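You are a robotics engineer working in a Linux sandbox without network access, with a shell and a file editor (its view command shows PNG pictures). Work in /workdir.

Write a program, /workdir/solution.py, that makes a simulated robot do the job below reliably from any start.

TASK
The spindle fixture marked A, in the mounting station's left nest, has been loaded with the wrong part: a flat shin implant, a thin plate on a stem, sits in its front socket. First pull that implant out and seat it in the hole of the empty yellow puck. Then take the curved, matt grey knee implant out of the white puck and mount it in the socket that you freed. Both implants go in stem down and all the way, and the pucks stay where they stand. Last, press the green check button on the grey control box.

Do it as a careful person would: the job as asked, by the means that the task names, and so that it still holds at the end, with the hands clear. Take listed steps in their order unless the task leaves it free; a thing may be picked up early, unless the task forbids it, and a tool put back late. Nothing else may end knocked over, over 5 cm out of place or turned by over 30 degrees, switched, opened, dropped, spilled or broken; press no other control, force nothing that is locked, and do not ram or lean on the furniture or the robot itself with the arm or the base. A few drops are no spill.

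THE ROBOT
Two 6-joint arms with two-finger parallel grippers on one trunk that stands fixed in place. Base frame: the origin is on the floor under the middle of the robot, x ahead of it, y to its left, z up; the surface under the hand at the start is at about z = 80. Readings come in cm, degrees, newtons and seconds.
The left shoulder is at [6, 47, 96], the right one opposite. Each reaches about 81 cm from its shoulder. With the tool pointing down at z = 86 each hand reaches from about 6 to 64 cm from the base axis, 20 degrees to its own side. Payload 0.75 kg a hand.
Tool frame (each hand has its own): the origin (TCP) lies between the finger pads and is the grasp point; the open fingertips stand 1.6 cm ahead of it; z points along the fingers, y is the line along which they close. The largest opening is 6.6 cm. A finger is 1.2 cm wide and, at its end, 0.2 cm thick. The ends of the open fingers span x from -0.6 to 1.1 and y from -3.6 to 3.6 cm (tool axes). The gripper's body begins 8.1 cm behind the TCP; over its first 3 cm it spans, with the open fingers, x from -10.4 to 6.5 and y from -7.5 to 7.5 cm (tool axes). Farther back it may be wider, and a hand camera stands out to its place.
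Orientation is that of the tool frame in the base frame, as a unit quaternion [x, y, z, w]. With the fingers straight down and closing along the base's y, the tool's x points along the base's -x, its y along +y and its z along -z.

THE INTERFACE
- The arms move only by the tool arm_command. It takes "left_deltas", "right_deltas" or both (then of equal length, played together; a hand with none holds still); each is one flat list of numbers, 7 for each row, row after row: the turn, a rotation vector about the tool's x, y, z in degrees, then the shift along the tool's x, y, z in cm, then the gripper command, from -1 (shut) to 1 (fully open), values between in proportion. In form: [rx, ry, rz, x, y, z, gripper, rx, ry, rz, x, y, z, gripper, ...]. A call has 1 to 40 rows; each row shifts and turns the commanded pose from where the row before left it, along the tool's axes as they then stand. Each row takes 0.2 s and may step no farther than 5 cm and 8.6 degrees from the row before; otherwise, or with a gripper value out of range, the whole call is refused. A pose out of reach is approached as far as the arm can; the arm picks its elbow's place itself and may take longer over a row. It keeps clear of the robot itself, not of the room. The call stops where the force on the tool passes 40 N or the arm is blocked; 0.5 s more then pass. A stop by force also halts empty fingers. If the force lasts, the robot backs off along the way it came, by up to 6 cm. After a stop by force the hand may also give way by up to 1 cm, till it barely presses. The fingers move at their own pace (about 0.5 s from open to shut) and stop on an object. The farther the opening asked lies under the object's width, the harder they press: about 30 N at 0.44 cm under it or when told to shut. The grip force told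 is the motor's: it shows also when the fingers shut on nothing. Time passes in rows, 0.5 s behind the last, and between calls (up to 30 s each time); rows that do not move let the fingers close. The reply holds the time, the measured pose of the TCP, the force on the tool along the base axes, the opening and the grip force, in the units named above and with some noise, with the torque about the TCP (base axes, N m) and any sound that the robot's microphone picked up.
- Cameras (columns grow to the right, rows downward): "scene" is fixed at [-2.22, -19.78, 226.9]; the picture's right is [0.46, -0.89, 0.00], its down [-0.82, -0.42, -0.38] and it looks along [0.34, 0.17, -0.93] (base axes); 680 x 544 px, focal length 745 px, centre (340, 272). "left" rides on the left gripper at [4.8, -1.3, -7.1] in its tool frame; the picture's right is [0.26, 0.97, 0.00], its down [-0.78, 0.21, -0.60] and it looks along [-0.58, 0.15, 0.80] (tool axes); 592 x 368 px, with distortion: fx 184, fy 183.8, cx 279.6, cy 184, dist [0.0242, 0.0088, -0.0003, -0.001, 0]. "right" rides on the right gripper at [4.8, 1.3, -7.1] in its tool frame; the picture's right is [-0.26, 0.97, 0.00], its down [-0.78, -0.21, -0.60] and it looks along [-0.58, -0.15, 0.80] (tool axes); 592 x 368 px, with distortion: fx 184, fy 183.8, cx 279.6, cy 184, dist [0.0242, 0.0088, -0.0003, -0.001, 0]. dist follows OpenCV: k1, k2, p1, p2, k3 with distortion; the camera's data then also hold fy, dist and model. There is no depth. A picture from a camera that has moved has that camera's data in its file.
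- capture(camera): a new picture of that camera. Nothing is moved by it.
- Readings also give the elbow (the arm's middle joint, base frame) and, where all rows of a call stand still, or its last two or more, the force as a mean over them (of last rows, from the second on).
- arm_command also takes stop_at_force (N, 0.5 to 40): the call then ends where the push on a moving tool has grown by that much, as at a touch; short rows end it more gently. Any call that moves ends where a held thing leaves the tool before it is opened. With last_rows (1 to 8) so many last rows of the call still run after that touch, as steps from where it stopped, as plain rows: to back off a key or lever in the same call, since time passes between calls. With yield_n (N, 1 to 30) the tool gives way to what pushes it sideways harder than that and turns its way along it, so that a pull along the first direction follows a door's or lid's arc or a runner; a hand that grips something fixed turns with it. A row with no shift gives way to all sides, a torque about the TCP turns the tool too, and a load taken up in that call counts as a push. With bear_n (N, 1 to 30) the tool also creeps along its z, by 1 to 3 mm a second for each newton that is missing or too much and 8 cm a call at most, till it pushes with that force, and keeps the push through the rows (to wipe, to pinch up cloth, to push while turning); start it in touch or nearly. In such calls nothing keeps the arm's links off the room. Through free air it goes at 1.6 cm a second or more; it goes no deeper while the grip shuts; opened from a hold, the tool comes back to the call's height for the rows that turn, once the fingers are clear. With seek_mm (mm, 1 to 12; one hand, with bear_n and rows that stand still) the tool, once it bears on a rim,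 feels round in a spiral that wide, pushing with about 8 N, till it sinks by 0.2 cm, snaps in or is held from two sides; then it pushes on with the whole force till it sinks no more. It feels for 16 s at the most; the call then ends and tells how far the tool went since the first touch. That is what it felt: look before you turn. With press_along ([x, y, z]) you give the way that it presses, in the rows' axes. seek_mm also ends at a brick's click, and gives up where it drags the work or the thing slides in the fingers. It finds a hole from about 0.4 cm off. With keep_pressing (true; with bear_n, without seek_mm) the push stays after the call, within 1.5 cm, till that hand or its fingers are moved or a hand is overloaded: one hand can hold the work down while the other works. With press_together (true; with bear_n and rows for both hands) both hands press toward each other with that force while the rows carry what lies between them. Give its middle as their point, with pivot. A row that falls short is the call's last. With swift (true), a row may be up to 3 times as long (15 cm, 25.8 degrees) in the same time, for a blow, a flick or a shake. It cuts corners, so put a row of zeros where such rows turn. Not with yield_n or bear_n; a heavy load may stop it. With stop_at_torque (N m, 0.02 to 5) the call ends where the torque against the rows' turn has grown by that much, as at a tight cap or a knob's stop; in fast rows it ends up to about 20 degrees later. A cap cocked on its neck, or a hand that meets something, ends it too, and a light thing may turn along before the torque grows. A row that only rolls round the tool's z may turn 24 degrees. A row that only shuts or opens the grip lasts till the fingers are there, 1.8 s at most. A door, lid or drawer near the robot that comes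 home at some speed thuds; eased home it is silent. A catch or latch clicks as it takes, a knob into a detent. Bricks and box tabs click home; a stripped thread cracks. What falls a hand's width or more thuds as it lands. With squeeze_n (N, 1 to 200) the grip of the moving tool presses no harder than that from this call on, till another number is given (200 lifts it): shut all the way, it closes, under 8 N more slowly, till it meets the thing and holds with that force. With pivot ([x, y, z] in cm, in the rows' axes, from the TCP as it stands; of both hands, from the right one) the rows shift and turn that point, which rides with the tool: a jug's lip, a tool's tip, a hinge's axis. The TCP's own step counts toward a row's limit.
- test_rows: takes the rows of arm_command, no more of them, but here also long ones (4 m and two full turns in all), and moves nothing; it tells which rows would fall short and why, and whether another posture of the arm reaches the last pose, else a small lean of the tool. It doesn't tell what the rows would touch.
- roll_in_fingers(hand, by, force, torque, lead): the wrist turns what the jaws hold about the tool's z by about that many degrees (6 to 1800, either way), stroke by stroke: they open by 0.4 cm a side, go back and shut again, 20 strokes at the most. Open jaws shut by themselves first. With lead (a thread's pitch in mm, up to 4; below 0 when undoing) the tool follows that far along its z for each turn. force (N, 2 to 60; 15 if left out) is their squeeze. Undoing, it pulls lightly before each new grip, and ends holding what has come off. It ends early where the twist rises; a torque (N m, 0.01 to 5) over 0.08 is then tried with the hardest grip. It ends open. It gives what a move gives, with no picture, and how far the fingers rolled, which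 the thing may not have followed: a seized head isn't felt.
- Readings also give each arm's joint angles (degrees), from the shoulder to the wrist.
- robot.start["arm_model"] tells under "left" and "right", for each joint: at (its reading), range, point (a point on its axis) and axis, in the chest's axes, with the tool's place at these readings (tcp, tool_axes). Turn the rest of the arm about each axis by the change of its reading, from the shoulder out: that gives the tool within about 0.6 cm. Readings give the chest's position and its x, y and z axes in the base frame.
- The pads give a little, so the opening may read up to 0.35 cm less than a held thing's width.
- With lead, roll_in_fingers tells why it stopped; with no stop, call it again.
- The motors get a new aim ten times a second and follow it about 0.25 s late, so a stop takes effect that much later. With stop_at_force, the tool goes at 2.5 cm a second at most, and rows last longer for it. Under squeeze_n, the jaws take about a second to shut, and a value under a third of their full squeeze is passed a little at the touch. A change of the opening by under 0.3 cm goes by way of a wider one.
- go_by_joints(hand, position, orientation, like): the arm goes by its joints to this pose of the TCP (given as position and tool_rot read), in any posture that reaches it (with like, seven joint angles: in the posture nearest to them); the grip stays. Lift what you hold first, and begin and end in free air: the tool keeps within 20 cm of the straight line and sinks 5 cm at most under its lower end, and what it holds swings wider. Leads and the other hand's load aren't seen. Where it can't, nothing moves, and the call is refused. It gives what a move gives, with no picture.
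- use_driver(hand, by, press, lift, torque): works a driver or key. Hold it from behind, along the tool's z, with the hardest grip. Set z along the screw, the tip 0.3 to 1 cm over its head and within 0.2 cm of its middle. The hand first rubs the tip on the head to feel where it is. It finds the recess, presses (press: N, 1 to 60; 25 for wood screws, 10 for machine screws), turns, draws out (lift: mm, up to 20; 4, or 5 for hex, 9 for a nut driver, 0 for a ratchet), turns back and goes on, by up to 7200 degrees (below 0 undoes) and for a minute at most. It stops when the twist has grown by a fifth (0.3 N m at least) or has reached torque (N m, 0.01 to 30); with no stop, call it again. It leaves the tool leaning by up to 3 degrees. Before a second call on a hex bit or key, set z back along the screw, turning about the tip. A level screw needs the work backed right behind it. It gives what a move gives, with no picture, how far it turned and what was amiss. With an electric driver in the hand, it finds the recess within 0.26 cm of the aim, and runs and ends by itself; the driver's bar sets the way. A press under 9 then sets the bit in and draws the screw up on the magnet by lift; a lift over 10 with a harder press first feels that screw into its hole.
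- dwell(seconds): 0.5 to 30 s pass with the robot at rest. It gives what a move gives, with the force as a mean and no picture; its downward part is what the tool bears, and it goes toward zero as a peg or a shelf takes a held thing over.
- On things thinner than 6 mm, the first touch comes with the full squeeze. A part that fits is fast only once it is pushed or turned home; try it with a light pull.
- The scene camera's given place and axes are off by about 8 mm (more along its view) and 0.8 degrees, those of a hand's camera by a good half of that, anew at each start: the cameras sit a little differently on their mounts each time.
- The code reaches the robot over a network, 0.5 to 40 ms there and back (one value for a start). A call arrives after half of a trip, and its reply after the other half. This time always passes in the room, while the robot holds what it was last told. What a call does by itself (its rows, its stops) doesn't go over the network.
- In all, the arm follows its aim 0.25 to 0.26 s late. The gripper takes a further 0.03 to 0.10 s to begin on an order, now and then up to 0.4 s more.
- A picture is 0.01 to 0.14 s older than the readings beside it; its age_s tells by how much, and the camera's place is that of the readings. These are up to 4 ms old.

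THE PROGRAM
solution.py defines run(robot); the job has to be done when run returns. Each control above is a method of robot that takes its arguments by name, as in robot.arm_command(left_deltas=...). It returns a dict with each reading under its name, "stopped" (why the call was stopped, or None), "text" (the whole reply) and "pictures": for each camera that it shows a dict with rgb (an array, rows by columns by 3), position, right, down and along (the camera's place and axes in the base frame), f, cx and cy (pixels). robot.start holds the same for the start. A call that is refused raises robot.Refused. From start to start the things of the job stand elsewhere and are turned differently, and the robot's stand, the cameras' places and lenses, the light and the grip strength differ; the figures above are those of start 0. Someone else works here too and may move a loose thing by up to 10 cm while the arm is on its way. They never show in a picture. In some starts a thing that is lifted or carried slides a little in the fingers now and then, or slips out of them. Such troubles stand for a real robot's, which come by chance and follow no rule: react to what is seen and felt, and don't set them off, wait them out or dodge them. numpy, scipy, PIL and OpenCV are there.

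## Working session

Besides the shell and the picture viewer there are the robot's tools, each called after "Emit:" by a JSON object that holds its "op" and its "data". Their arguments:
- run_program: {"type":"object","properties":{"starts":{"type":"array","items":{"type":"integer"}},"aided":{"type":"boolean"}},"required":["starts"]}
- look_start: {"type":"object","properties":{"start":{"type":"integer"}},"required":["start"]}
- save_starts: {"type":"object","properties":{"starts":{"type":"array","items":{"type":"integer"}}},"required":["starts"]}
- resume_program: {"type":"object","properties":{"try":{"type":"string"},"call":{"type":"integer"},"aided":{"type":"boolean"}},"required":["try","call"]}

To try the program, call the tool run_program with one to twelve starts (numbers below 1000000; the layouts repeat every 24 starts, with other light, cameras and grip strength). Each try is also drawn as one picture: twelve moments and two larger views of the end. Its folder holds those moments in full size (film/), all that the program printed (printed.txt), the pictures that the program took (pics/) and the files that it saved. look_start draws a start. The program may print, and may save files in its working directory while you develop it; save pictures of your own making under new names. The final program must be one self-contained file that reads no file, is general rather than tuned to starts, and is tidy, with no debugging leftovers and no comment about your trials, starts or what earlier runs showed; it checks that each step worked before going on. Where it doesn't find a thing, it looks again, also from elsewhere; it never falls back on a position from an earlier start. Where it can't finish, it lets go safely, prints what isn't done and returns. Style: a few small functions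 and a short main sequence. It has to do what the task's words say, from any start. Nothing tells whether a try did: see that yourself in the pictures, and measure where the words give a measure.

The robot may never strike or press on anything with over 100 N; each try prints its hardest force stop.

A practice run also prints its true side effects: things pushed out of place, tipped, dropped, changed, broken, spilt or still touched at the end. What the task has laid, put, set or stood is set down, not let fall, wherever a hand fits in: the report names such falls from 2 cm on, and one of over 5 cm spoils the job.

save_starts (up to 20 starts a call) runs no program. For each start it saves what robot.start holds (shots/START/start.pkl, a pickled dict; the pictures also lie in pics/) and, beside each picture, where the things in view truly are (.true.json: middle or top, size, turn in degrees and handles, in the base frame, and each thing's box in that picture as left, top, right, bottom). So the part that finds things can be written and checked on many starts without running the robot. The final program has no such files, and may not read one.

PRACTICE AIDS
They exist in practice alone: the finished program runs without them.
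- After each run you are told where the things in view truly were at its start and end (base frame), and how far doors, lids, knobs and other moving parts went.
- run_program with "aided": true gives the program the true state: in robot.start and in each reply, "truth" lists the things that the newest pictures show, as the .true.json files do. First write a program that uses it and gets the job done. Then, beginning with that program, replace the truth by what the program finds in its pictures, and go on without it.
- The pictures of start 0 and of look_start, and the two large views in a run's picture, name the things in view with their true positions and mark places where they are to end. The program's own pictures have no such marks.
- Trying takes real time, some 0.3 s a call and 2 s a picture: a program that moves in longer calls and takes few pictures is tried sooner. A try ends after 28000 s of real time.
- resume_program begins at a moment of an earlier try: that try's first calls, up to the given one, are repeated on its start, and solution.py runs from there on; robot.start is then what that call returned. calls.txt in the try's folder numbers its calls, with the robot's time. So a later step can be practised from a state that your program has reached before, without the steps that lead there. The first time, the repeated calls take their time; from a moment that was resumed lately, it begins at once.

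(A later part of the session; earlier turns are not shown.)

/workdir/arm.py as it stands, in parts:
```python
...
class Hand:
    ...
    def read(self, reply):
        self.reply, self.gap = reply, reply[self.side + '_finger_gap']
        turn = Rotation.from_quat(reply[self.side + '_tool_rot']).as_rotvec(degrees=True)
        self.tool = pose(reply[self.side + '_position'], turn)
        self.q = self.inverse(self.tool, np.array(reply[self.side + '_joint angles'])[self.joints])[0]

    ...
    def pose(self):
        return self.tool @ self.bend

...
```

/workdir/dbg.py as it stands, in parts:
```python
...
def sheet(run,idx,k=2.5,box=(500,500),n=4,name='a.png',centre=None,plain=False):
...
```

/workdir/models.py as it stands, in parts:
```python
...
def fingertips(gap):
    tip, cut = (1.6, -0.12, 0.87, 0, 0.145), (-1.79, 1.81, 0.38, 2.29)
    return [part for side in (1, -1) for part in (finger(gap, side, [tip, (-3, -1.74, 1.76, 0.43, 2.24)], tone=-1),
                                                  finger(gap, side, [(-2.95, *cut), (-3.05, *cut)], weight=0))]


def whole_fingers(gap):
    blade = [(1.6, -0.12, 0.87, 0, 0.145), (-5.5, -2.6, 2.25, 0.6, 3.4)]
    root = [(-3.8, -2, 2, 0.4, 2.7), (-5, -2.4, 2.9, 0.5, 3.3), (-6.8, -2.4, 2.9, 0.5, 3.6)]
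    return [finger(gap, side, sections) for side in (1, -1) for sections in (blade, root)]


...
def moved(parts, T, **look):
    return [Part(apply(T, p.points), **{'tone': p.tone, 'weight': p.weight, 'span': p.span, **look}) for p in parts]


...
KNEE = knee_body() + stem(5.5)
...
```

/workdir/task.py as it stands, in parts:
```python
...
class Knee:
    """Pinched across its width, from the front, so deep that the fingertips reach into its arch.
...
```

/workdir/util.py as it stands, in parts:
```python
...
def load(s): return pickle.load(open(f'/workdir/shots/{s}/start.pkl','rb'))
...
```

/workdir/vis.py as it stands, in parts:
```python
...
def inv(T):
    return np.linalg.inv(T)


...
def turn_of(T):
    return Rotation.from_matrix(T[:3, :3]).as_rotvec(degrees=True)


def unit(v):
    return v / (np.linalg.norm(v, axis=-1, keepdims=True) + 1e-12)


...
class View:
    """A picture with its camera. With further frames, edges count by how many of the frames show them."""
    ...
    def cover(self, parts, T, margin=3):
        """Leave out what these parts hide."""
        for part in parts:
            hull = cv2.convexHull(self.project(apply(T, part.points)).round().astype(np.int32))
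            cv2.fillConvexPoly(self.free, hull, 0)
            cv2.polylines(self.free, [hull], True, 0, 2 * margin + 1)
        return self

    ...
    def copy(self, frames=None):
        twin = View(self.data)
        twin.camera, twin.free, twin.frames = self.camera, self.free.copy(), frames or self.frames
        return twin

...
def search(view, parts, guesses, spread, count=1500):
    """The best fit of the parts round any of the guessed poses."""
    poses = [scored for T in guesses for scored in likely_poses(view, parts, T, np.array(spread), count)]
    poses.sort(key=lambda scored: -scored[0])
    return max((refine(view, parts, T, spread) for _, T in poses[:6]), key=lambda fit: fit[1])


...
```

View /workdir/mine/a.png

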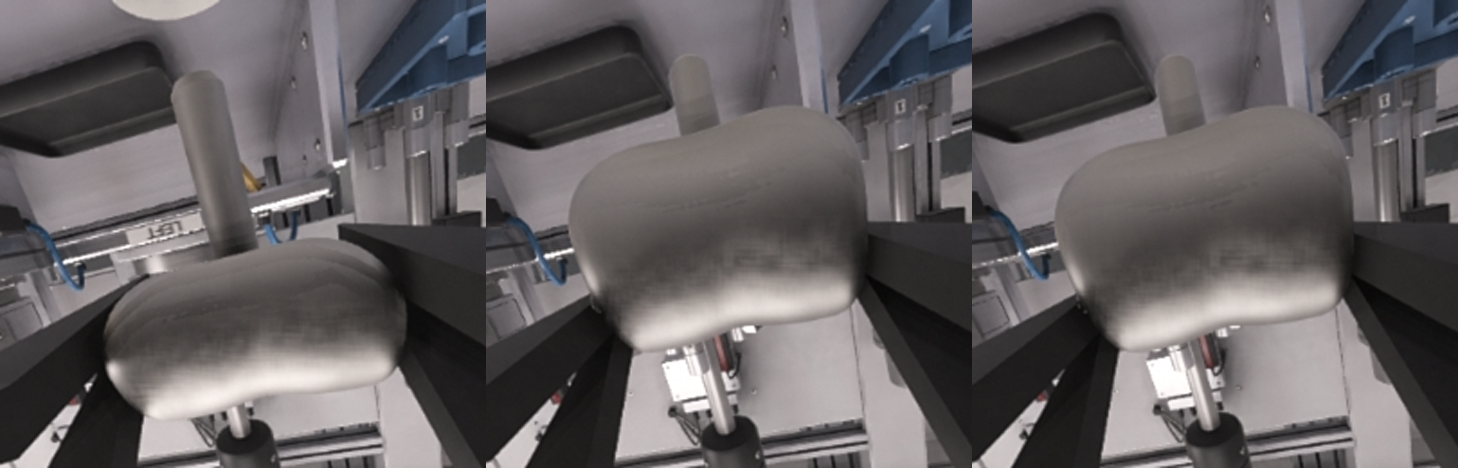

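```bash
cd /workdir && cat > fit66.py <<'E'
import sys,json
from dbg import *
exec(open('arm.py').read())
say=note=state=lambda *a:None
exec(open('task.py').read())
def view_of(f):
    d=json.load(open(f[:-4]+'.json')); d['rgb']=cv2.imread(f)[...,::-1].copy(); return View(d)
CAM=np.eye(4); r,d_,a=unit(np.array([-0.26,0.97,0])),np.array([-0.78,-0.21,-0.6]),np.array([-0.58,-0.15,0.8])
U,_,V=np.linalg.svd(np.c_[r,d_,a]); CAM[:3,:3]=U@V; CAM[:3,3]=4.8,1.3,-7.1
def fit(f,gap):
    v=view_of(f); v.camera=CAM.copy()
    T,_=search(v,fingertips(gap),[np.eye(4)],[0.55,0.55,0.55,0.1,0.1,0.1],8000)
    v.camera=pose(-T[:3,3])@v.camera; v.cover(whole_fingers(gap),np.eye(4))
    g=inv(Knee.grasp)@Knee.pinch; parts=moved(KNEE,inv(Knee.pinch))
    fits=[search(v,parts,[g@pose([x,0,-dz],[0,s,0]) for x in (-1,0,1) for dz in (0.3,1.3,2.3,3.3)],[0.3,0.15,0.3,2,3.2,2],1500) for s in range(-45,50,12)]
    T,sh=max(fits,key=lambda f:f[1]); D=inv(g)@T
    print(f[-26:],D[:3,3].round(2),turn_of(D).round(1),round(sh,2),[round(f[1],2) for f in fits])
if __name__=='__main__':
    for f,g in zip(sys.argv[1::2],sys.argv[2::2]): fit(f,float(g))
E
python fit66.py runs/066_start72/pics/106_right.png 5.4 runs/066_start72/pics/108_right.png 5.83
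```

```text
start72/pics/106_right.png [ 0.1  -0.01 -0.03] [ 0.3  1.3 -1.6] 0.74 [np.float64(0.57), np.float64(0.48), np.float64(0.59), np.float64(0.7), np.float64(0.74), np.float64(0.55), np.float64(0.56), np.float64(0.53)]
start72/pics/108_right.png [ 0.35  0.08 -2.56] [  0.4 -24.4  -2.1] 0.73 [np.float64(0.58), np.float64(0.64), np.float64(0.73), np.float64(0.53), np.float64(0.53), np.float64(0.53), np.float64(0.51), np.float64(0.46)]
```

```bash
cd /workdir && for s in 32 72; do grep -m1 -B7 -A3 "LOST the yellow" runs/064_start$s/dev.txt | cut -c1-170; echo; done; for s in 28 42; do grep -B3 -A1 "out of reach" runs/064_start$s/dev.txt | cut -c1-330; done; grep -c "LOST the yellow" runs/0[345]*/dev.txt | grep -v ":0"; grep -c "hand out of reach" runs/0[34]*/dev.txt | grep -v ":0"
```

```text
approach 0 # 17 t 24.4 [ 68.7 -17.  108.1] [ 0.07 -0.07 -0.07 -0.03 -0.37  0.02] F [-20 -12  -1] gap 2.61 q [  35   38   67 -114   40   29]
lift # 20 t 28.6 [ 68.7 -17.  108.6] [ 0.03  0.06 -1.07 -0.25  0.73  0.09] F [  0   0 -10] gap 0.55 q [  35   38   66 -111   39   26]
lift # 22 t 30.7 [ 68.8 -16.8 111. ] [ 0.12  0.19 -0.61 -0.41  0.7   0.36] F [ 1  0 -9] gap 0.55 q [  35   37   63 -106   38   20]
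lift # 24 t 32.4 [ 68.7 -16.9 113.2] [-0.04  0.13  0.1  -0.2  -0.52  0.53] F [ 0 -1 -9] gap 0.55 q [  35   36   62 -104   38   17]
yaw -15 1
  fit 14 yellow puck [ 48.47 -32.05  86.34] [-0.1 -3.2 -1. ] 0.8
  fit 15 yellow puck [ 49.58 -31.32  83.55] [-2.6 -2.1 -2.6] 0.43
LOST the yellow puck is not to be seen
spot yellow puck [ 47.32 -32.65  84.03] 0.92
yaw -15 1
  fit 20 yellow puck [ 48.07 -32.15  85.31] [-0.1 -1.1  1.7] 0.86

approach 0 # 17 t 24.2 [ 66.9 -16.1 107.5] [ 0.07 -0.07 -0.11 -0.4   0.07  0.05] F [-18 -12   0] gap 2.6 q [  37   37   71 -118   38   25]
lift # 20 t 28.5 [ 67.1 -15.9 107.9] [ 0.1   0.22 -1.25 -0.38  0.75  0.29] F [ -2   0 -10] gap 0.53 q [  37   37   70 -115   37   23]
lift # 22 t 30.6 [ 67.2 -15.9 110.7] [ 0.19  0.17 -0.42 -0.2   0.5   0.12] F [ 3  3 -9] gap 0.53 q [  37   35   67 -110   36   16]
lift # 24 t 32.2 [ 67.  -16.  112.4] [ 0.07  0.13 -0.19 -0.03  0.39  0.42] F [  1   2 -10] gap 0.53 q [  37   34   65 -107   35   12]
yaw -30 1
  fit 14 yellow puck [ 42.17 -35.    84.34] [-0.   0.3 -2. ] 0.84
  fit 15 yellow puck [ 45.03 -35.34  81.8 ] [ 1.9 -1.6  1. ] 0.41
LOST the yellow puck is not to be seen
spot yellow puck [ 42.7  -35.63  84.22] 0.86
yaw -30 1
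  fit 20 yellow puck [ 42.14 -35.03  84.37] [ 0.1  0.2 -2. ] 0.88

put [-0.  -0.  -1.8] tip [ 0.11  0.09 -1.81] [ 0.2  0.1 -0.4] # 59 t 60.6 [ 34.6 -24.8  87.4]  F [ -3 -10   6] gap 0.52 q [ 71  40 119 -77  96  71]
SEEN shin implant [ 0.01  0.07  0.78  0.63 -0.16 -2.62] 0.65
  fit 21 shin implant [ 35.27 -27.16  82.49] [  0.7   0.  -32.6] 0.65
   !! 61 arm_command ["right hand out of reach, approached as far as the arm can: row 4 (row 4: the arm would meet the robot's body; short by 0.8 cm and 0.0 degrees)"]
  fit 22 yellow puck [ 35.17 -27.12  84.28] [-0.2 -0.2 -1.8] 0.82
put [-0.  -0.  -1.8] tip [ 0.12  0.05 -1.84] [-0.1  0.2  0.4] # 46 t 61.9 [ 36.  -25.1  87.3]  F [-3 -9  8] gap 0.53 q [ 69  38 128 -90  90  74]
SEEN shin implant [-0.09  0.    0.79  0.35 -0.    5.36] 0.67
  fit 22 shin implant [ 37.15 -27.25  82.43] [  0.3   0.1 -24.6] 0.67
   !! 48 arm_command ["right hand out of reach, approached as far as the arm can: row 4 (row 4: the arm would meet the robot's body; short by 1.0 cm and 0.0 degrees)"]
  fit 23 yellow puck [ 37.19 -27.22  84.42] [-0.3 -0.4 -1.7] 0.85
runs/031_start28/dev.txt:4
runs/031_start31/dev.txt:4
runs/038_start0/dev.txt:1
runs/038_start2/dev.txt:1
runs/038_start5/dev.txt:1
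runs/038_start6/dev.txt:1
runs/039_start50/dev.txt:1
runs/034_start31/dev.txt:1
runs/034_start33/dev.txt:1
runs/034_start42/dev.txt:1
runs/035_start42/dev.txt:1
runs/036_start42/dev.txt:1
runs/039_start52/dev.txt:1
runs/039_start55/dev.txt:1
runs/040_start52/dev.txt:1
runs/041_start42/dev.txt:1
runs/045_start76/dev.txt:1
```

```bash
cd /workdir && grep -n "def sheet" -A22 dbg.py | head -40; python - <<'E'
from dbg import *
sheet('064_start72',[13,14,15,20,21,22])
E
```

```text
29:def sheet(run,idx,k=2.5,box=(500,500),n=4,name='a.png',centre=None,plain=False):
30-    L=pickle.load(open(f'/workdir/runs/{run}/log.pkl','rb')); ims=[]
31-    for i in idx:
32-        l=L[i]; v=View(l['pic']); v.camera=l.get('camera',v.camera); fits=[] if plain else l.get('fits',[])
33-        im=overlay(v,[],k,None,flip=False)
34-        for parts,T,sh,free in fits:
35-            v.free=np.unpackbits(free).reshape(v.free.shape)
36-            edge,uv,normal,off,tr=matches(v,[Part(*p) for p in parts],T,2)
37-            for p,o,t in zip(uv,off,tr):
38-                q=((p+0.5)*k-0.5); cv2.circle(im,(int(round(q[0])),int(round(q[1]))),1,(0,255,0) if t*np.exp(-.5*(o/.7)**2)>.5 else (255,0,0),-1)
39-        if box:
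40-            c=v.project(apply(l['hand'],centre or [0,0,3]))*k
41-            im=cv2.getRectSubPix(im,box,(float(round(c[0])),float(round(c[1]))))
42-        if 'camera' in l: im=upright_im(l,im)
43-        cv2.putText(im,f'{i} '+' '.join(f'{f[2]:.2f}' for f in fits),(5,20),0,0.6,(255,255,0),2); ims.append(im)
44-    H,W=(max(i.shape[k] for i in ims) for k in (0,1))
45-    save(grid([np.pad(i,((0,H-i.shape[0]),(0,W-i.shape[1]),(0,0))) for i in ims],n),name)
```

View /workdir/mine/a.png

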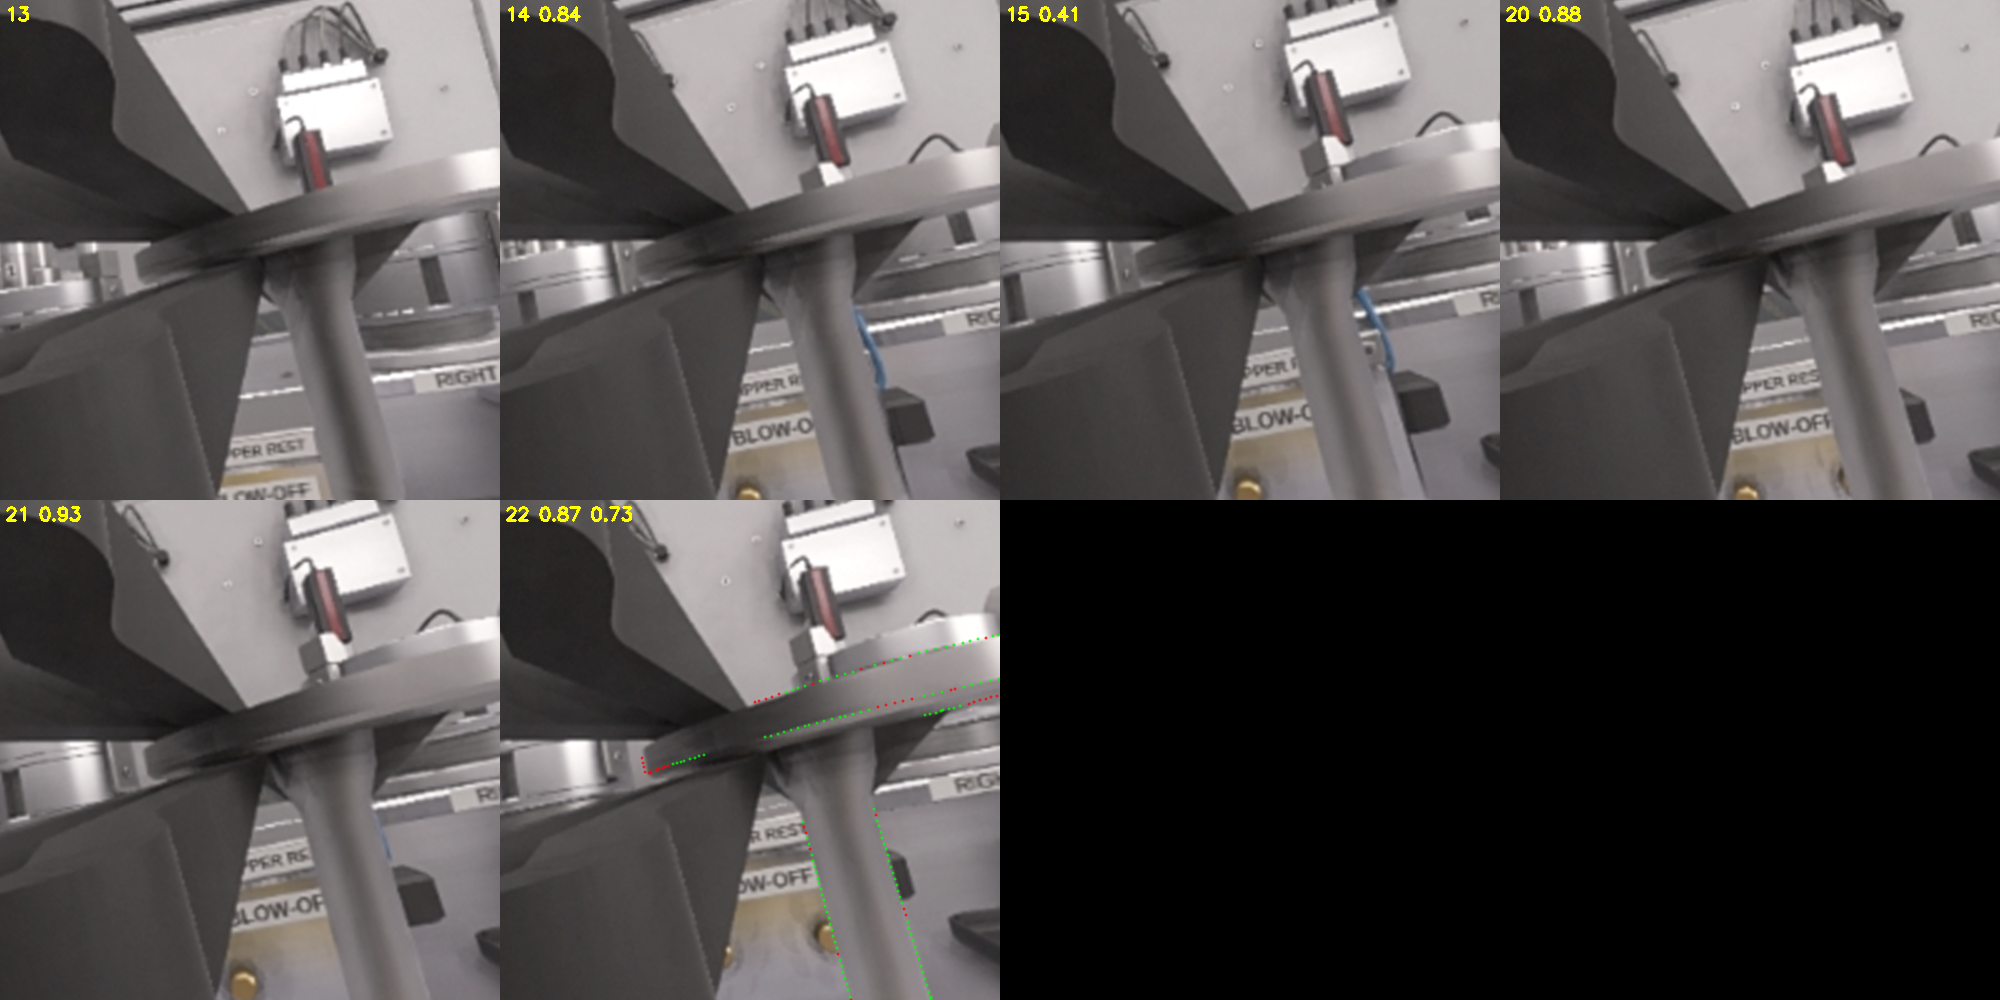

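```bash
cd /workdir; ls; cat task.py
```

```text
__pycache__
an1.py
an2.py
an3.py
an4.py
an5.py
an6.py
an7.py
an8.py
an9.py
arm.py
arm_v27.py
arm_v33.py
arm_v42.py
arm_v49.py
arm_v50.py
arm_v51.py
arm_v55.py
arm_v58.py
ba.py
build.py
dbg.py
dev.py
dev.txt
devlib.py
devtail.py
ev1.py
ev2.py
ev3.py
exp.py
fit66.py
geo0.py
geo1.py
geo2.py
geo3.py
geo4.py
geo5.py
geo6.py
geo7.py
geo8.py
hook.py
hook_drop.py
hook_fall.py
hook_grip.py
hook_low.py
hook_moved.py
hook_peck.py
hook_rec.py
hook_slip.py
hook_swing.py
hv.py
hv2.py
ik.py
ik2.py
ik3.py
kback.py
kev.py
kev2.py
kfit.py
kseq.py
kview.py
mine
mk.sh
models.py
models_v42.py
models_v49.py
models_v58.py
pfit.py
pics
rel.py
rep.py
runs
seq.py
sev.py
shell.py
shots
sol_before_tidy.py
sol_final_v1.py
sol_final_v2.py
sol_final_v3.py
solution.py
sseq.py
start0
state_at.py
t1.py
t2.py
t28.py
t29.py
t3.py
t30.py
t31.py
t32.py
t33.py
t34.py
t35.sh
t36.py
t37.py
t38.py
t39.py
t40.py
t41.py
t42.py
t43.py
t44.py
t45.py
t46.py
t47.py
t48.py
t49.py
task.py
task_exp.py
task_exp2.py
task_exp3.py
task_exp4.py
task_exp5.py
task_v17.py
task_v2.py
task_v21.py
task_v23.py
task_v25.py
task_v27.py
task_v30.py
task_v33.py
task_v40.py
task_v42.py
task_v49.py
task_v50.py
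task_v51.py
task_v55.py
task_v58.py
tidy.py
tr.py
util.py
vis.py
vis_v42.py
vis_v49.py
vis_v58.py
wide.py
z2.py
z3.py
zoom.py


# The job

YELLOW, GREEN = [[1, 0, -1], [0, 1, -1]], [[-1, 1, 0], [0, 1, -1]]
NEAR, FAR = [0.35, 0.35, 0.35, 0.6, 0.6, 0.6], [1.3, 1.3, 1.3, 1.2, 1.2, 1.2]
TABLE = 80.0
FINGERTIPS = pose([-0.4, 0, -1.6])


class Shin:
    """Pinched flat by its plate, from the front.

    It counts as seen where a picture has more than the share shown of its edges.
    grasp and review are poses of the hand; the implant may slide and turn round pinch, to within play of one of slides.
    Its tip comes to the hole by way of entry, is measured at the places in showing, is drawn along sweep till
    overshoot past the hole's middle, and is pushed in by depth."""
    name, parts, shown = 'shin implant', SHIN, 0.45
    width, height, depth = 0.53, 5.23, 1.8
    grasp = pose([-0.2, 0, 4.965]) @ heading(0, 0, -90) @ pose([-1.7, 0, -1.6])
    review = heading(0, 30, -90, [0, 0, 1]) @ pose([-2.5, 0, -8])
    pinch, play = pose([-0.6, 1.3, 4.965]), [0.4, 0.5, 0.05, 0.6, 0.6, 6]
    slides = [pose(), pose([0.8, 0, 0])]
    entry, showing = [-3, 0, 8], [[-2.5, 0, 4.5], [0, 1, 4], [0, 0, 2.5]]
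    sweep, overshoot = np.array([1.0, 0, 0]), 0.35


class Knee:
    """Pinched across its width, from the front, so deep that the fingertips reach into its arch.

    The other hand can hold it by the stem, from behind."""
    name, parts, shown = 'knee implant', KNEE, 0.58
    width, height, depth = 5.38, 7.55, 2.8
    grasp = pose([0, 0, 4.9]) @ heading(0, 17) @ pose([0.1, 0, -0.6])
    stem_grasp = pose([0.5, 0, 1.5]) @ heading(180, 15)
    review = pose([-8.3, 0, 0.4]) @ SEATED @ grasp
    pinch, play = pose([-1.9, 0, 6.4]), [0.3, 0.1, 0.3, 1.2, 3.2, 2]
    slides = [pose([0, 0, -before], [0, swing, 0]) @ pose([0, 0, -after])
              for before, after in ((0.3, 0), (1.3, 0), (0, 1.3)) for swing in range(-21, 90, 12)]
    entry, showing = [-17.5, -2, 8], [[-10, -7.5, 6], [-8, -6, 5.5], [-7, -5, 4]]
    sweep, overshoot = np.array([0, 1.0, 0]), 0.8


def check_grip(hand):
    if hand.load and not hand.holds():
        raise Unfinished(f'the {hand.load.name} has slipped out of the fingers')


class Holder:
    """A puck, the fixture or the control box, with the implant that stands in it at first.

    area: x from, x to, y from, y to and z of where to look for it. yaw: the direction from which it is loaded."""

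    def __init__(self, name, shape, area, tint=None, load=None):
        self.name, self.shape, self.area, self.tint, self.load = name, shape, area, tint, load
        self.pose, self.yaw = None, 0

    @property
    def parts(self):
        return self.shape + (moved(self.load.parts, SEATED) if self.load else [])

    def places(self, step):
        x0, x1, y0, y1, z = self.area
        x, y = np.meshgrid(np.arange(x0, x1, step), np.arange(y0, y1, step))
        return np.dstack([x, y, np.full(x.shape, z)])

    def find_in(self, view):
        if not self.tint:
            guesses = [pose(place) for place in self.places(12).reshape(-1, 3)]
            return search(view, self.parts, guesses, [3, 3, 0.3, 0.1, 0.1, 0.3], 3000)
        drop, radius = (2.1, 4.6) if self.shape is PUCK else (0, 1.3)
        guess = pose([0, 0, drop]) @ coloured_spot(view, self.tint, self.places(0.25) - [0, 0, drop], radius)
        return search(view, self.parts, [guess], [0.6, 0.6, 0.3, 0.1, 0.1, 0.3])

    def spot(self, views):
        """Find it roughly, anywhere in its area, in whichever picture shows it best."""
        T, share = max((self.find_in(view) for view in views), key=lambda fit: fit[1])
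        self.pose = T if share > 0.45 else None
        say('spot', self.name, T[:3, 3], round(share, 2))  #D

    def track(self, hand, spreads=(NEAR, FAR), hidden=None):
        """Look from the hand, and place it by that picture. hidden: parts and pose of what stands in front of it."""
        check_grip(hand)
        view = hand.look()
        hidden = (hand.load.parts, hand.pose @ hand.held) if hand.load else hidden
        clear = view.copy().cover(*hidden) if hidden else view
        for spread in spreads:
            T, share = search(clear, self.parts, [self.pose], spread, 3000 if spread is NEAR else 12000)
            note(clear, self.parts, T, share, self.name)  #D
            if share > 0.6:
                break
        if share < 0.55:
            raise Lost(f'the {self.name} is not to be seen')
        upright = np.degrees(np.cross(T[:3, 2], UP)) if self.shape is PUCK else -turn_of(T)
        self.pose = hand.straighten(view, upright) @ T
        redo(view, hand, self.pose @ inv(T))  #D
        if not self.load:
            self.pose = pose(self.pose[:3, 3])
        return view


class HandedKnee:
    """The knee implant in the other hand, near an expected pose."""
    MIDDLE = pose([0, 0, 4.5])

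    def __init__(self, expected):
        self.expected = self.pose = expected

    def track(self, hand):
        view, guesses = hand.look(), [self.expected @ self.MIDDLE, self.pose @ self.MIDDLE]
        T, share = search(view, moved(KNEE, inv(self.MIDDLE)), guesses, [0.8, 0.8, 0.8, 2, 4.5, 2], 25000)
        note(view, KNEE, T @ inv(self.MIDDLE), share, 'handed')  #D
        if share > 0.4:
            self.pose = T @ inv(self.MIDDLE)


def close_in(hand, thing, place):
    """Go along the fingers to this place at the thing, and look again after each step."""
    for back, within in ((7, 1.0), (4.5, 0.25), (2.2, 0.25), (0, 0.25)):
        goal = place @ pose([0, 0, -back])
        for _ in range(4):
            hand.move(thing.pose @ goal, step=1.5)
            thing.track(hand)
            state(hand, f'approach {back}', thing.pose @ goal)  #D
            if np.linalg.norm(difference(hand.pose, thing.pose @ goal)[:3]) < within:
                break


def take(hand, holder, vantage):
    """Grip the holder's implant and pull it straight up out of its hole."""
    implant = holder.load
    hand.move(holder.pose @ vantage, step=3)
    holder.track(hand, [FAR[:5] + [3 if holder.shape is PUCK else 1.2]])
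    hand.set_gap(implant.width + 2.1)
    close_in(hand, holder, SEATED @ implant.grasp)
    hand.grip(implant, implant.grasp, implant.width)
    start = hand.pose
    for height in (1.5, 3.5, 5):
        if hand.holds():
            hand.move(pose([0, 0, height]) @ start, step=0.6, touching=height > 4)
            hand.look()
            state(hand, 'lift', pose([0, 0, height]) @ start)  #D
    if not hand.holds():
        hand.set_gap(implant.width + 2.1)
        raise Lost(f'the {implant.name} does not come out of the {holder.name}')
    holder.load = None


def swing_in(hand):
    """By how many degrees the knee implant has swung between the fingers since it was gripped."""
    return turn_of(Knee.grasp @ hand.held)[1]


def easy_yaw(hand):
    """The direction from which the knee implant reaches the fixture with neither elbow nor wrist nearly straight."""
    return 12 - swing_in(hand) / 2


def regrip(hand, helper):
    """The helper holds the knee implant by the stem while the hand grips it anew."""
    say('REGRIP', swing_in(hand))  #D
    before, between = hand.pose, heading(45, 55, 0, [42, -15, 106])
    meeting = pose([37, -4, 103], [0, 0, 90]) @ pose(turn=[0, swing_in(hand) / 2, 0]) @ inv(hand.held)
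    for goal in (between, meeting, meeting):
        hand.move(goal, step=3)
        hand.look()
    check_grip(hand)
    expected = hand.pose @ hand.held
    helper.move(expected @ Knee.stem_grasp @ pose([0, 0, -10]), step=3)
    knee = HandedKnee(expected)
    knee.track(helper)
    close_in(helper, knee, Knee.stem_grasp)
    helper.grip(Knee, Knee.stem_grasp, 1.15)
    state(helper, 'stem gripped')  #D
    if helper.holds():
        for _ in range(3):
            hand.set_gap(OPEN)
            hand.retreat(7)
            close_in(hand, HandedKnee(expected), Knee.grasp)
            hand.grip(Knee, Knee.grasp, Knee.width)
            if hand.holds():
                break
        else:
            raise Unfinished('the knee implant cannot be gripped anew')
    helper.set_gap(OPEN)
    helper.retreat(8)
    helper.move(helper.home, step=3)
    for goal in (between, before):
        hand.move(goal, step=3)
        hand.look()


class Insertion:
    """Puts an implant into a holder's hole. Places are the stem tip's, from the mouth, in axes turned by yaw."""
    LEAN = 12

    def __init__(self, hand, implant, holder):
        self.hand, self.implant, self.holder = hand, implant, holder
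        self.round_pinch = moved(implant.parts, inv(implant.pinch))

    @property
    def mouth(self):
        return self.holder.pose @ pose(turn=[0, 0, self.holder.yaw])

    @property
    def tip(self):
        return (inv(self.mouth) @ self.hand.pose @ self.hand.held)[:3, 3]

    @property
    def swung(self):
        return self.implant is Knee and not -6 < swing_in(self.hand) < 13

    def go(self, *places, lean=0, step=1.0):
        turn = lean * np.cross(UP, self.implant.sweep)
        goals = [self.mouth @ pose(place, turn) @ inv(self.hand.held) for place in places]
        self.hand.move(*goals, step=step, touching=places[-1][2] < 0)

    def guide(self, *places, lean=0, step=0.5):
        self.go(*places, lean=lean, step=step)
        place = places[-1]  #D
        view = self.holder.track(self.hand)
        state(self.hand, f'put {np.round(place, 2)} tip {self.tip} {turn_of(inv(self.mouth) @ self.hand.pose @ self.hand.held).round(1)}')  #D
        LOG[-1].update(place=place, tip=self.hand.pose @ self.hand.held, hole=self.holder.pose, yaw=self.holder.yaw, name=self.implant.name)  #D
        return view

    def measure(self):
        """Find how it lies in the hand, as what stands still while the background moves."""
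        hand, implant, views = self.hand, self.implant, []
        for place in implant.showing:
            self.go(place, step=2)
            views.append(hand.look() if self.holder.shape is FIXTURE else self.holder.track(hand, [FAR]))
        check_grip(hand)
        stack = views[-1].copy([view.rgb for view in views])
        gripped = hand.pose @ inv(implant.grasp) @ implant.pinch
        T, _ = search(stack, self.round_pinch, [gripped @ slide for slide in implant.slides], implant.play, 3000)
        share = _  #D
        hand.held = inv(hand.pose) @ T @ inv(implant.pinch)
        say('MEASURE', implant.name, (inv(gripped) @ T)[:3, 3], turn_of(inv(gripped) @ T).round(1), 'tip', (implant.grasp @ hand.held)[:3, 3], round(share, 2), hand.gap)  #D
        note(views[-1], implant.parts, hand.pose @ hand.held, share, implant.name)  #D

    def follows_slide(self, view):
        """If it has slid in the fingers since it was measured, place it anew; False where that won't do."""
        hand, pinch = self.hand, self.implant.pinch
        before = hand.pose @ hand.held @ pinch
        T, share = search(view, self.round_pinch, [before], self.implant.play)
        if share < 0.18 + refine(view, self.round_pinch, before, np.divide(NEAR, 5), (2, 2))[1]:
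            return True
        hand.held = inv(hand.pose) @ T @ inv(pinch)
        say('SLID', self.implant.name, (inv(before) @ T)[:3, 3], turn_of(inv(before) @ T).round(1), round(share, 2))  #D
        return share > 0.6 and not self.swung

    def lines_up(self, place):
        """Hover with the leaning stem just over this place."""
        for height in (1.5, 0.6, 0.6, 0.6, 0.6):
            if not self.follows_slide(self.guide(place + height * UP, lean=self.LEAN, step=1 if height > 1 else 0.5)):
                return False
            if height < 1 and np.linalg.norm((self.tip - place)[:2]) < 0.2:
                break
        return True

    def height_in_hole(self, view):
        """How far above the hole's bottom the picture shows the implant; None if it does not show it in the hole."""
        guesses = [self.mouth @ pose([0, 0, height - DEPTH]) for height in (0.1, 0.9)]
        above_mouth = view.copy().cover(MOUTH, self.mouth)
        T, share = search(above_mouth, self.implant.parts, guesses, [0.04, 0.04, 0.2, 1.2, 1.2, 5])
        say('SEEN', self.implant.name, difference(self.mouth @ SEATED, T), round(share, 2))  #D
        note(view, self.implant.parts, T, share, self.implant.name)  #D
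        return (T - self.mouth)[2, 3] + DEPTH if share > self.implant.shown else None

    def enters(self, aside):
        """Lean the stem, draw its low edge across the hole till it drops in, stand it up and push it down."""
        implant = self.implant
        middle = aside * np.cross(UP, implant.sweep)
        start = middle - 0.35 * implant.sweep
        if not self.lines_up(start):
            return False
        self.guide(start - 0.45 * UP, middle + implant.overshoot * implant.sweep - 0.6 * UP, lean=self.LEAN, step=0.2)
        self.guide(-0.9 * UP)
        if self.tip[2] > -0.45:
            return False
        return self.height_in_hole(self.guide(-implant.depth * UP)) is not None and self.tip[2] < 0.8 - implant.depth

    def put_in(self, helper):
        self.go(self.implant.entry, step=2)
        self.hand.look()
        for aside in (0, 0, 0, 0.2, -0.2) * 2 + (0, 0.3, -0.3) * 2:
            self.measure()
            if self.swung:
                regrip(self.hand, helper)
                continue
            if self.holder.shape is FIXTURE:
                self.holder.yaw = easy_yaw(self.hand)
                self.go([-3, 0, 2.4])
                self.holder.track(self.hand, [FAR])
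            if self.enters(aside):
                self.hand.set_gap(self.implant.width + 3.5)
                return self.hand.retreat(4.3)
            self.hand.lift(max(2.3 - self.tip[2], 0.5), 0.6)
        raise Unfinished(f'the {self.implant.name} does not go into the {self.holder.name}')

    def push_home(self):
        on_top = pose([0, 0, self.implant.height - DEPTH], turn_of(self.implant.review)) @ FINGERTIPS
        self.hand.set_gap(0)
        for height in (3, -0.4, 3):
            self.hand.move(self.mouth @ pose([0, 0, height]) @ on_top, step=0.8, touching=height < 0)
            state(self.hand, f'push home {height}')  #D
        self.hand.set_gap(OPEN)

    def check(self):
        """See that it stands all the way in, if need be from other places; where it stands too high, push it down."""
        for aside in (0, 2, -2, 0):
            self.hand.move(self.mouth @ pose([0, aside, 0]) @ self.implant.review)
            height = self.height_in_hole(self.holder.track(self.hand, [FAR], (self.implant.parts, self.mouth @ SEATED)))
            if height is not None:
                if height < 0.45:
                    return
                self.push_home()
        raise Unfinished(f'the {self.implant.name} is not seen seated in the {self.holder.name}')


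def free_yaw(hand, puck, other):
    """The direction from which the hand reaches the puck with most room to spare, and keeps clear of the other one."""
    for spare, yaw in product((1, 0, -1), sorted(range(-70, 30, 5), key=lambda yaw: abs(yaw + 32))):
        goal = puck.pose @ pose([0, 0, -Shin.depth - spare], [0, 0, yaw]) @ inv(hand.held)
        body = apply(goal, [[x, 0, z] for x in (-10.4, -5, 0, 6.5) for z in (-8, -13, -19)])
        clear = other.pose is None or np.linalg.norm(body - other.pose[:3, 3], axis=1).min() > 7.5
        if clear and hand.can_reach(pose([0, 0, 13]) @ goal, goal, goal @ pose([0, 0, -4.3 - spare])):
            say('yaw', yaw, spare)  #D
            return yaw
    raise Lost(f'the {puck.name} is out of reach')


def withdraw(hand, holder):
    """Take the hand, and what it holds, away from the holder."""
    if holder.shape is not FIXTURE:
        return hand.lift(max(0, 102 - hand.pose[2, 3]), 1)
    if hand.holds() and holder.pose is not None:
        hand.lift(np.clip(2.3 + (holder.pose - hand.pose @ hand.held)[2, 3], 0, 5), 0.6)
    hand.retreat(10)


def lay_down(hand, pucks):
    """Lay what the hand holds on the table, well away from the pucks."""
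    taken = [puck.pose[:2, 3] for puck in pucks if puck.pose is not None]
    free = [(38, y) for y in range(-60, 30, 5) if all(np.linalg.norm(place - (38, y)) > 13 for place in taken)]
    place = min(free, key=lambda place: abs(place[1] - hand.pose[1, 3]))
    along = hand.pose[:3, 2]
    above = pose(turn=unit(np.cross(UP, along)) * (80 + np.degrees(np.arcsin(along[2])))) @ hand.pose
    above[:3, 3] = *place, 100
    hand.move(above)
    hand.look()
    lowest = min(apply(hand.pose @ hand.held, part.points)[:, 2].min() for part in hand.load.parts)
    hand.move(pose([0, 0, TABLE - 0.2 - lowest]) @ hand.pose, step=0.6, touching=True)


class Job:
    """The hands, the things and the steps of the job."""

    def __init__(self, robot):
        self.robot, self.right, self.left = robot, Hand(robot, 'right'), Hand(robot, 'left')
        self.fixture = Holder('fixture', FIXTURE, (60, 80, -40, 5, 105.6), load=Shin)
        self.yellow = Holder('yellow puck', PUCK, (24, 70, -65, 10, 84.6), YELLOW)
        self.white = Holder('white puck', PUCK, (36, 62, -40, 15, 84.6), load=Knee)
        self.panel = Holder('control box', PANEL, (40, 80, 0, 70, 87.4), GREEN)
        view = scene_view(robot)
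        for holder in (self.fixture, self.yellow, self.white, self.panel):
            self.spot(holder, [view.copy()])
        for hand in (self.right, self.left):
            hand.find_fingers()
            hand.look()

    def spot(self, holder, views):
        if holder is self.white and self.yellow.pose is not None:
            views = [view.cover(PUCK, self.yellow.pose) for view in views]
        holder.spot(views)

    def persist(self, step, hand, holder):
        """Do a step at a holder. While that is not found, swing the arm elsewhere and search its whole area again."""
        for swing in (10, -15, 35, None):
            try:
                if holder.pose is None:
                    raise Lost(f'the {holder.name} is not to be found')
                return step()
            except Lost as trouble:
                say('LOST', trouble)  #D
                if swing is None or self.left.load:
                    raise
            withdraw(hand, holder)
            views = [hand.look()]
            hand.swing(swing if hand is self.right else -swing)
            self.spot(holder, views + [hand.look(), scene_view(self.robot)])

    def pull_shin(self):
        self.right.move(self.fixture.pose @ heading(0, 30, 0, [-18, -3, 8]), step=3)
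        take(self.right, self.fixture, heading(0, 0, -90, [-11, -1.5, 4]))
        self.right.move(pose([-10, 0, 1]) @ self.right.pose)

    def seat_shin(self):
        insertion = Insertion(self.right, Shin, self.yellow)
        if self.right.load:
            self.yellow.yaw = free_yaw(self.right, self.yellow, self.white)
            insertion.put_in(self.left)
        insertion.check()
        self.right.lift(8)
        self.right.set_gap(OPEN)

    def take_knee(self):
        take(self.right, self.white, heading(0, 55, 0, [-6, 0, 11.5]))
        self.right.lift(12)

    def mount_knee(self):
        insertion = Insertion(self.right, Knee, self.fixture)
        if self.right.load:
            self.fixture.yaw = 10
            insertion.put_in(self.left)
        insertion.check()
        self.right.move(heading(10, 45, 0, [28, -58, 112]), step=3)

    def press_button(self):
        def over(height):
            return self.panel.pose @ pose([0, 0, height]) @ heading(0, 60) @ FINGERTIPS

        hand = self.left
        hand.set_gap(0)
        hand.move(over(8) @ pose([0, 0, -3]), step=3)
        self.panel.track(hand, [FAR])
        for depth in (1.5, 2, 2.5):
            for height in (4, 2, 0.8):
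                hand.move(over(height), step=0.5 if height < 2 else 1.5)
                self.panel.track(hand)
                state(hand, f'press {height}', over(height))  #D
            hand.move(over(-depth), step=0.5, touching=True)
            clicked = 'click' in hand.reply['text']
            hand.move(over(4), step=1.5)
            if clicked:
                return hand.move(hand.home, step=3)
        raise Unfinished('the check button does not click')

    def let_go(self, holder):
        """Lay down what is still held and take the hands clear, an empty one first."""
        for hand in sorted((self.right, self.left), key=Hand.holds):
            with suppress(Unfinished, self.robot.Refused):
                if hand.holds():
                    withdraw(hand, holder)
                    lay_down(hand, (self.yellow, self.white))
                hand.set_gap(OPEN)
                hand.retreat(8)


def run(robot):
    robot = Spy(robot)  #D
    job = Job(robot)
    steps = [('pull the shin implant out of the fixture', job.pull_shin, job.right, job.fixture),
             ('seat the shin implant in the yellow puck', job.seat_shin, job.right, job.yellow),
             ('take the knee implant out of the white puck', job.take_knee, job.right, job.white),
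             ('mount the knee implant in the fixture', job.mount_knee, job.right, job.fixture),
             ('press the check button', job.press_button, job.left, job.panel)]
    steps = hook(job, steps)  #D
    for done, (_, step, hand, holder) in enumerate(steps):
        try:
            job.persist(step, hand, holder)
        except (Unfinished, robot.Refused) as trouble:
            say('UNFINISHED', trouble); hand.look()  #D
            job.let_go(holder)
            print(f'Stopped: {trouble}. Not done:', '; '.join(name for name, *_ in steps[done:]))
            return
```

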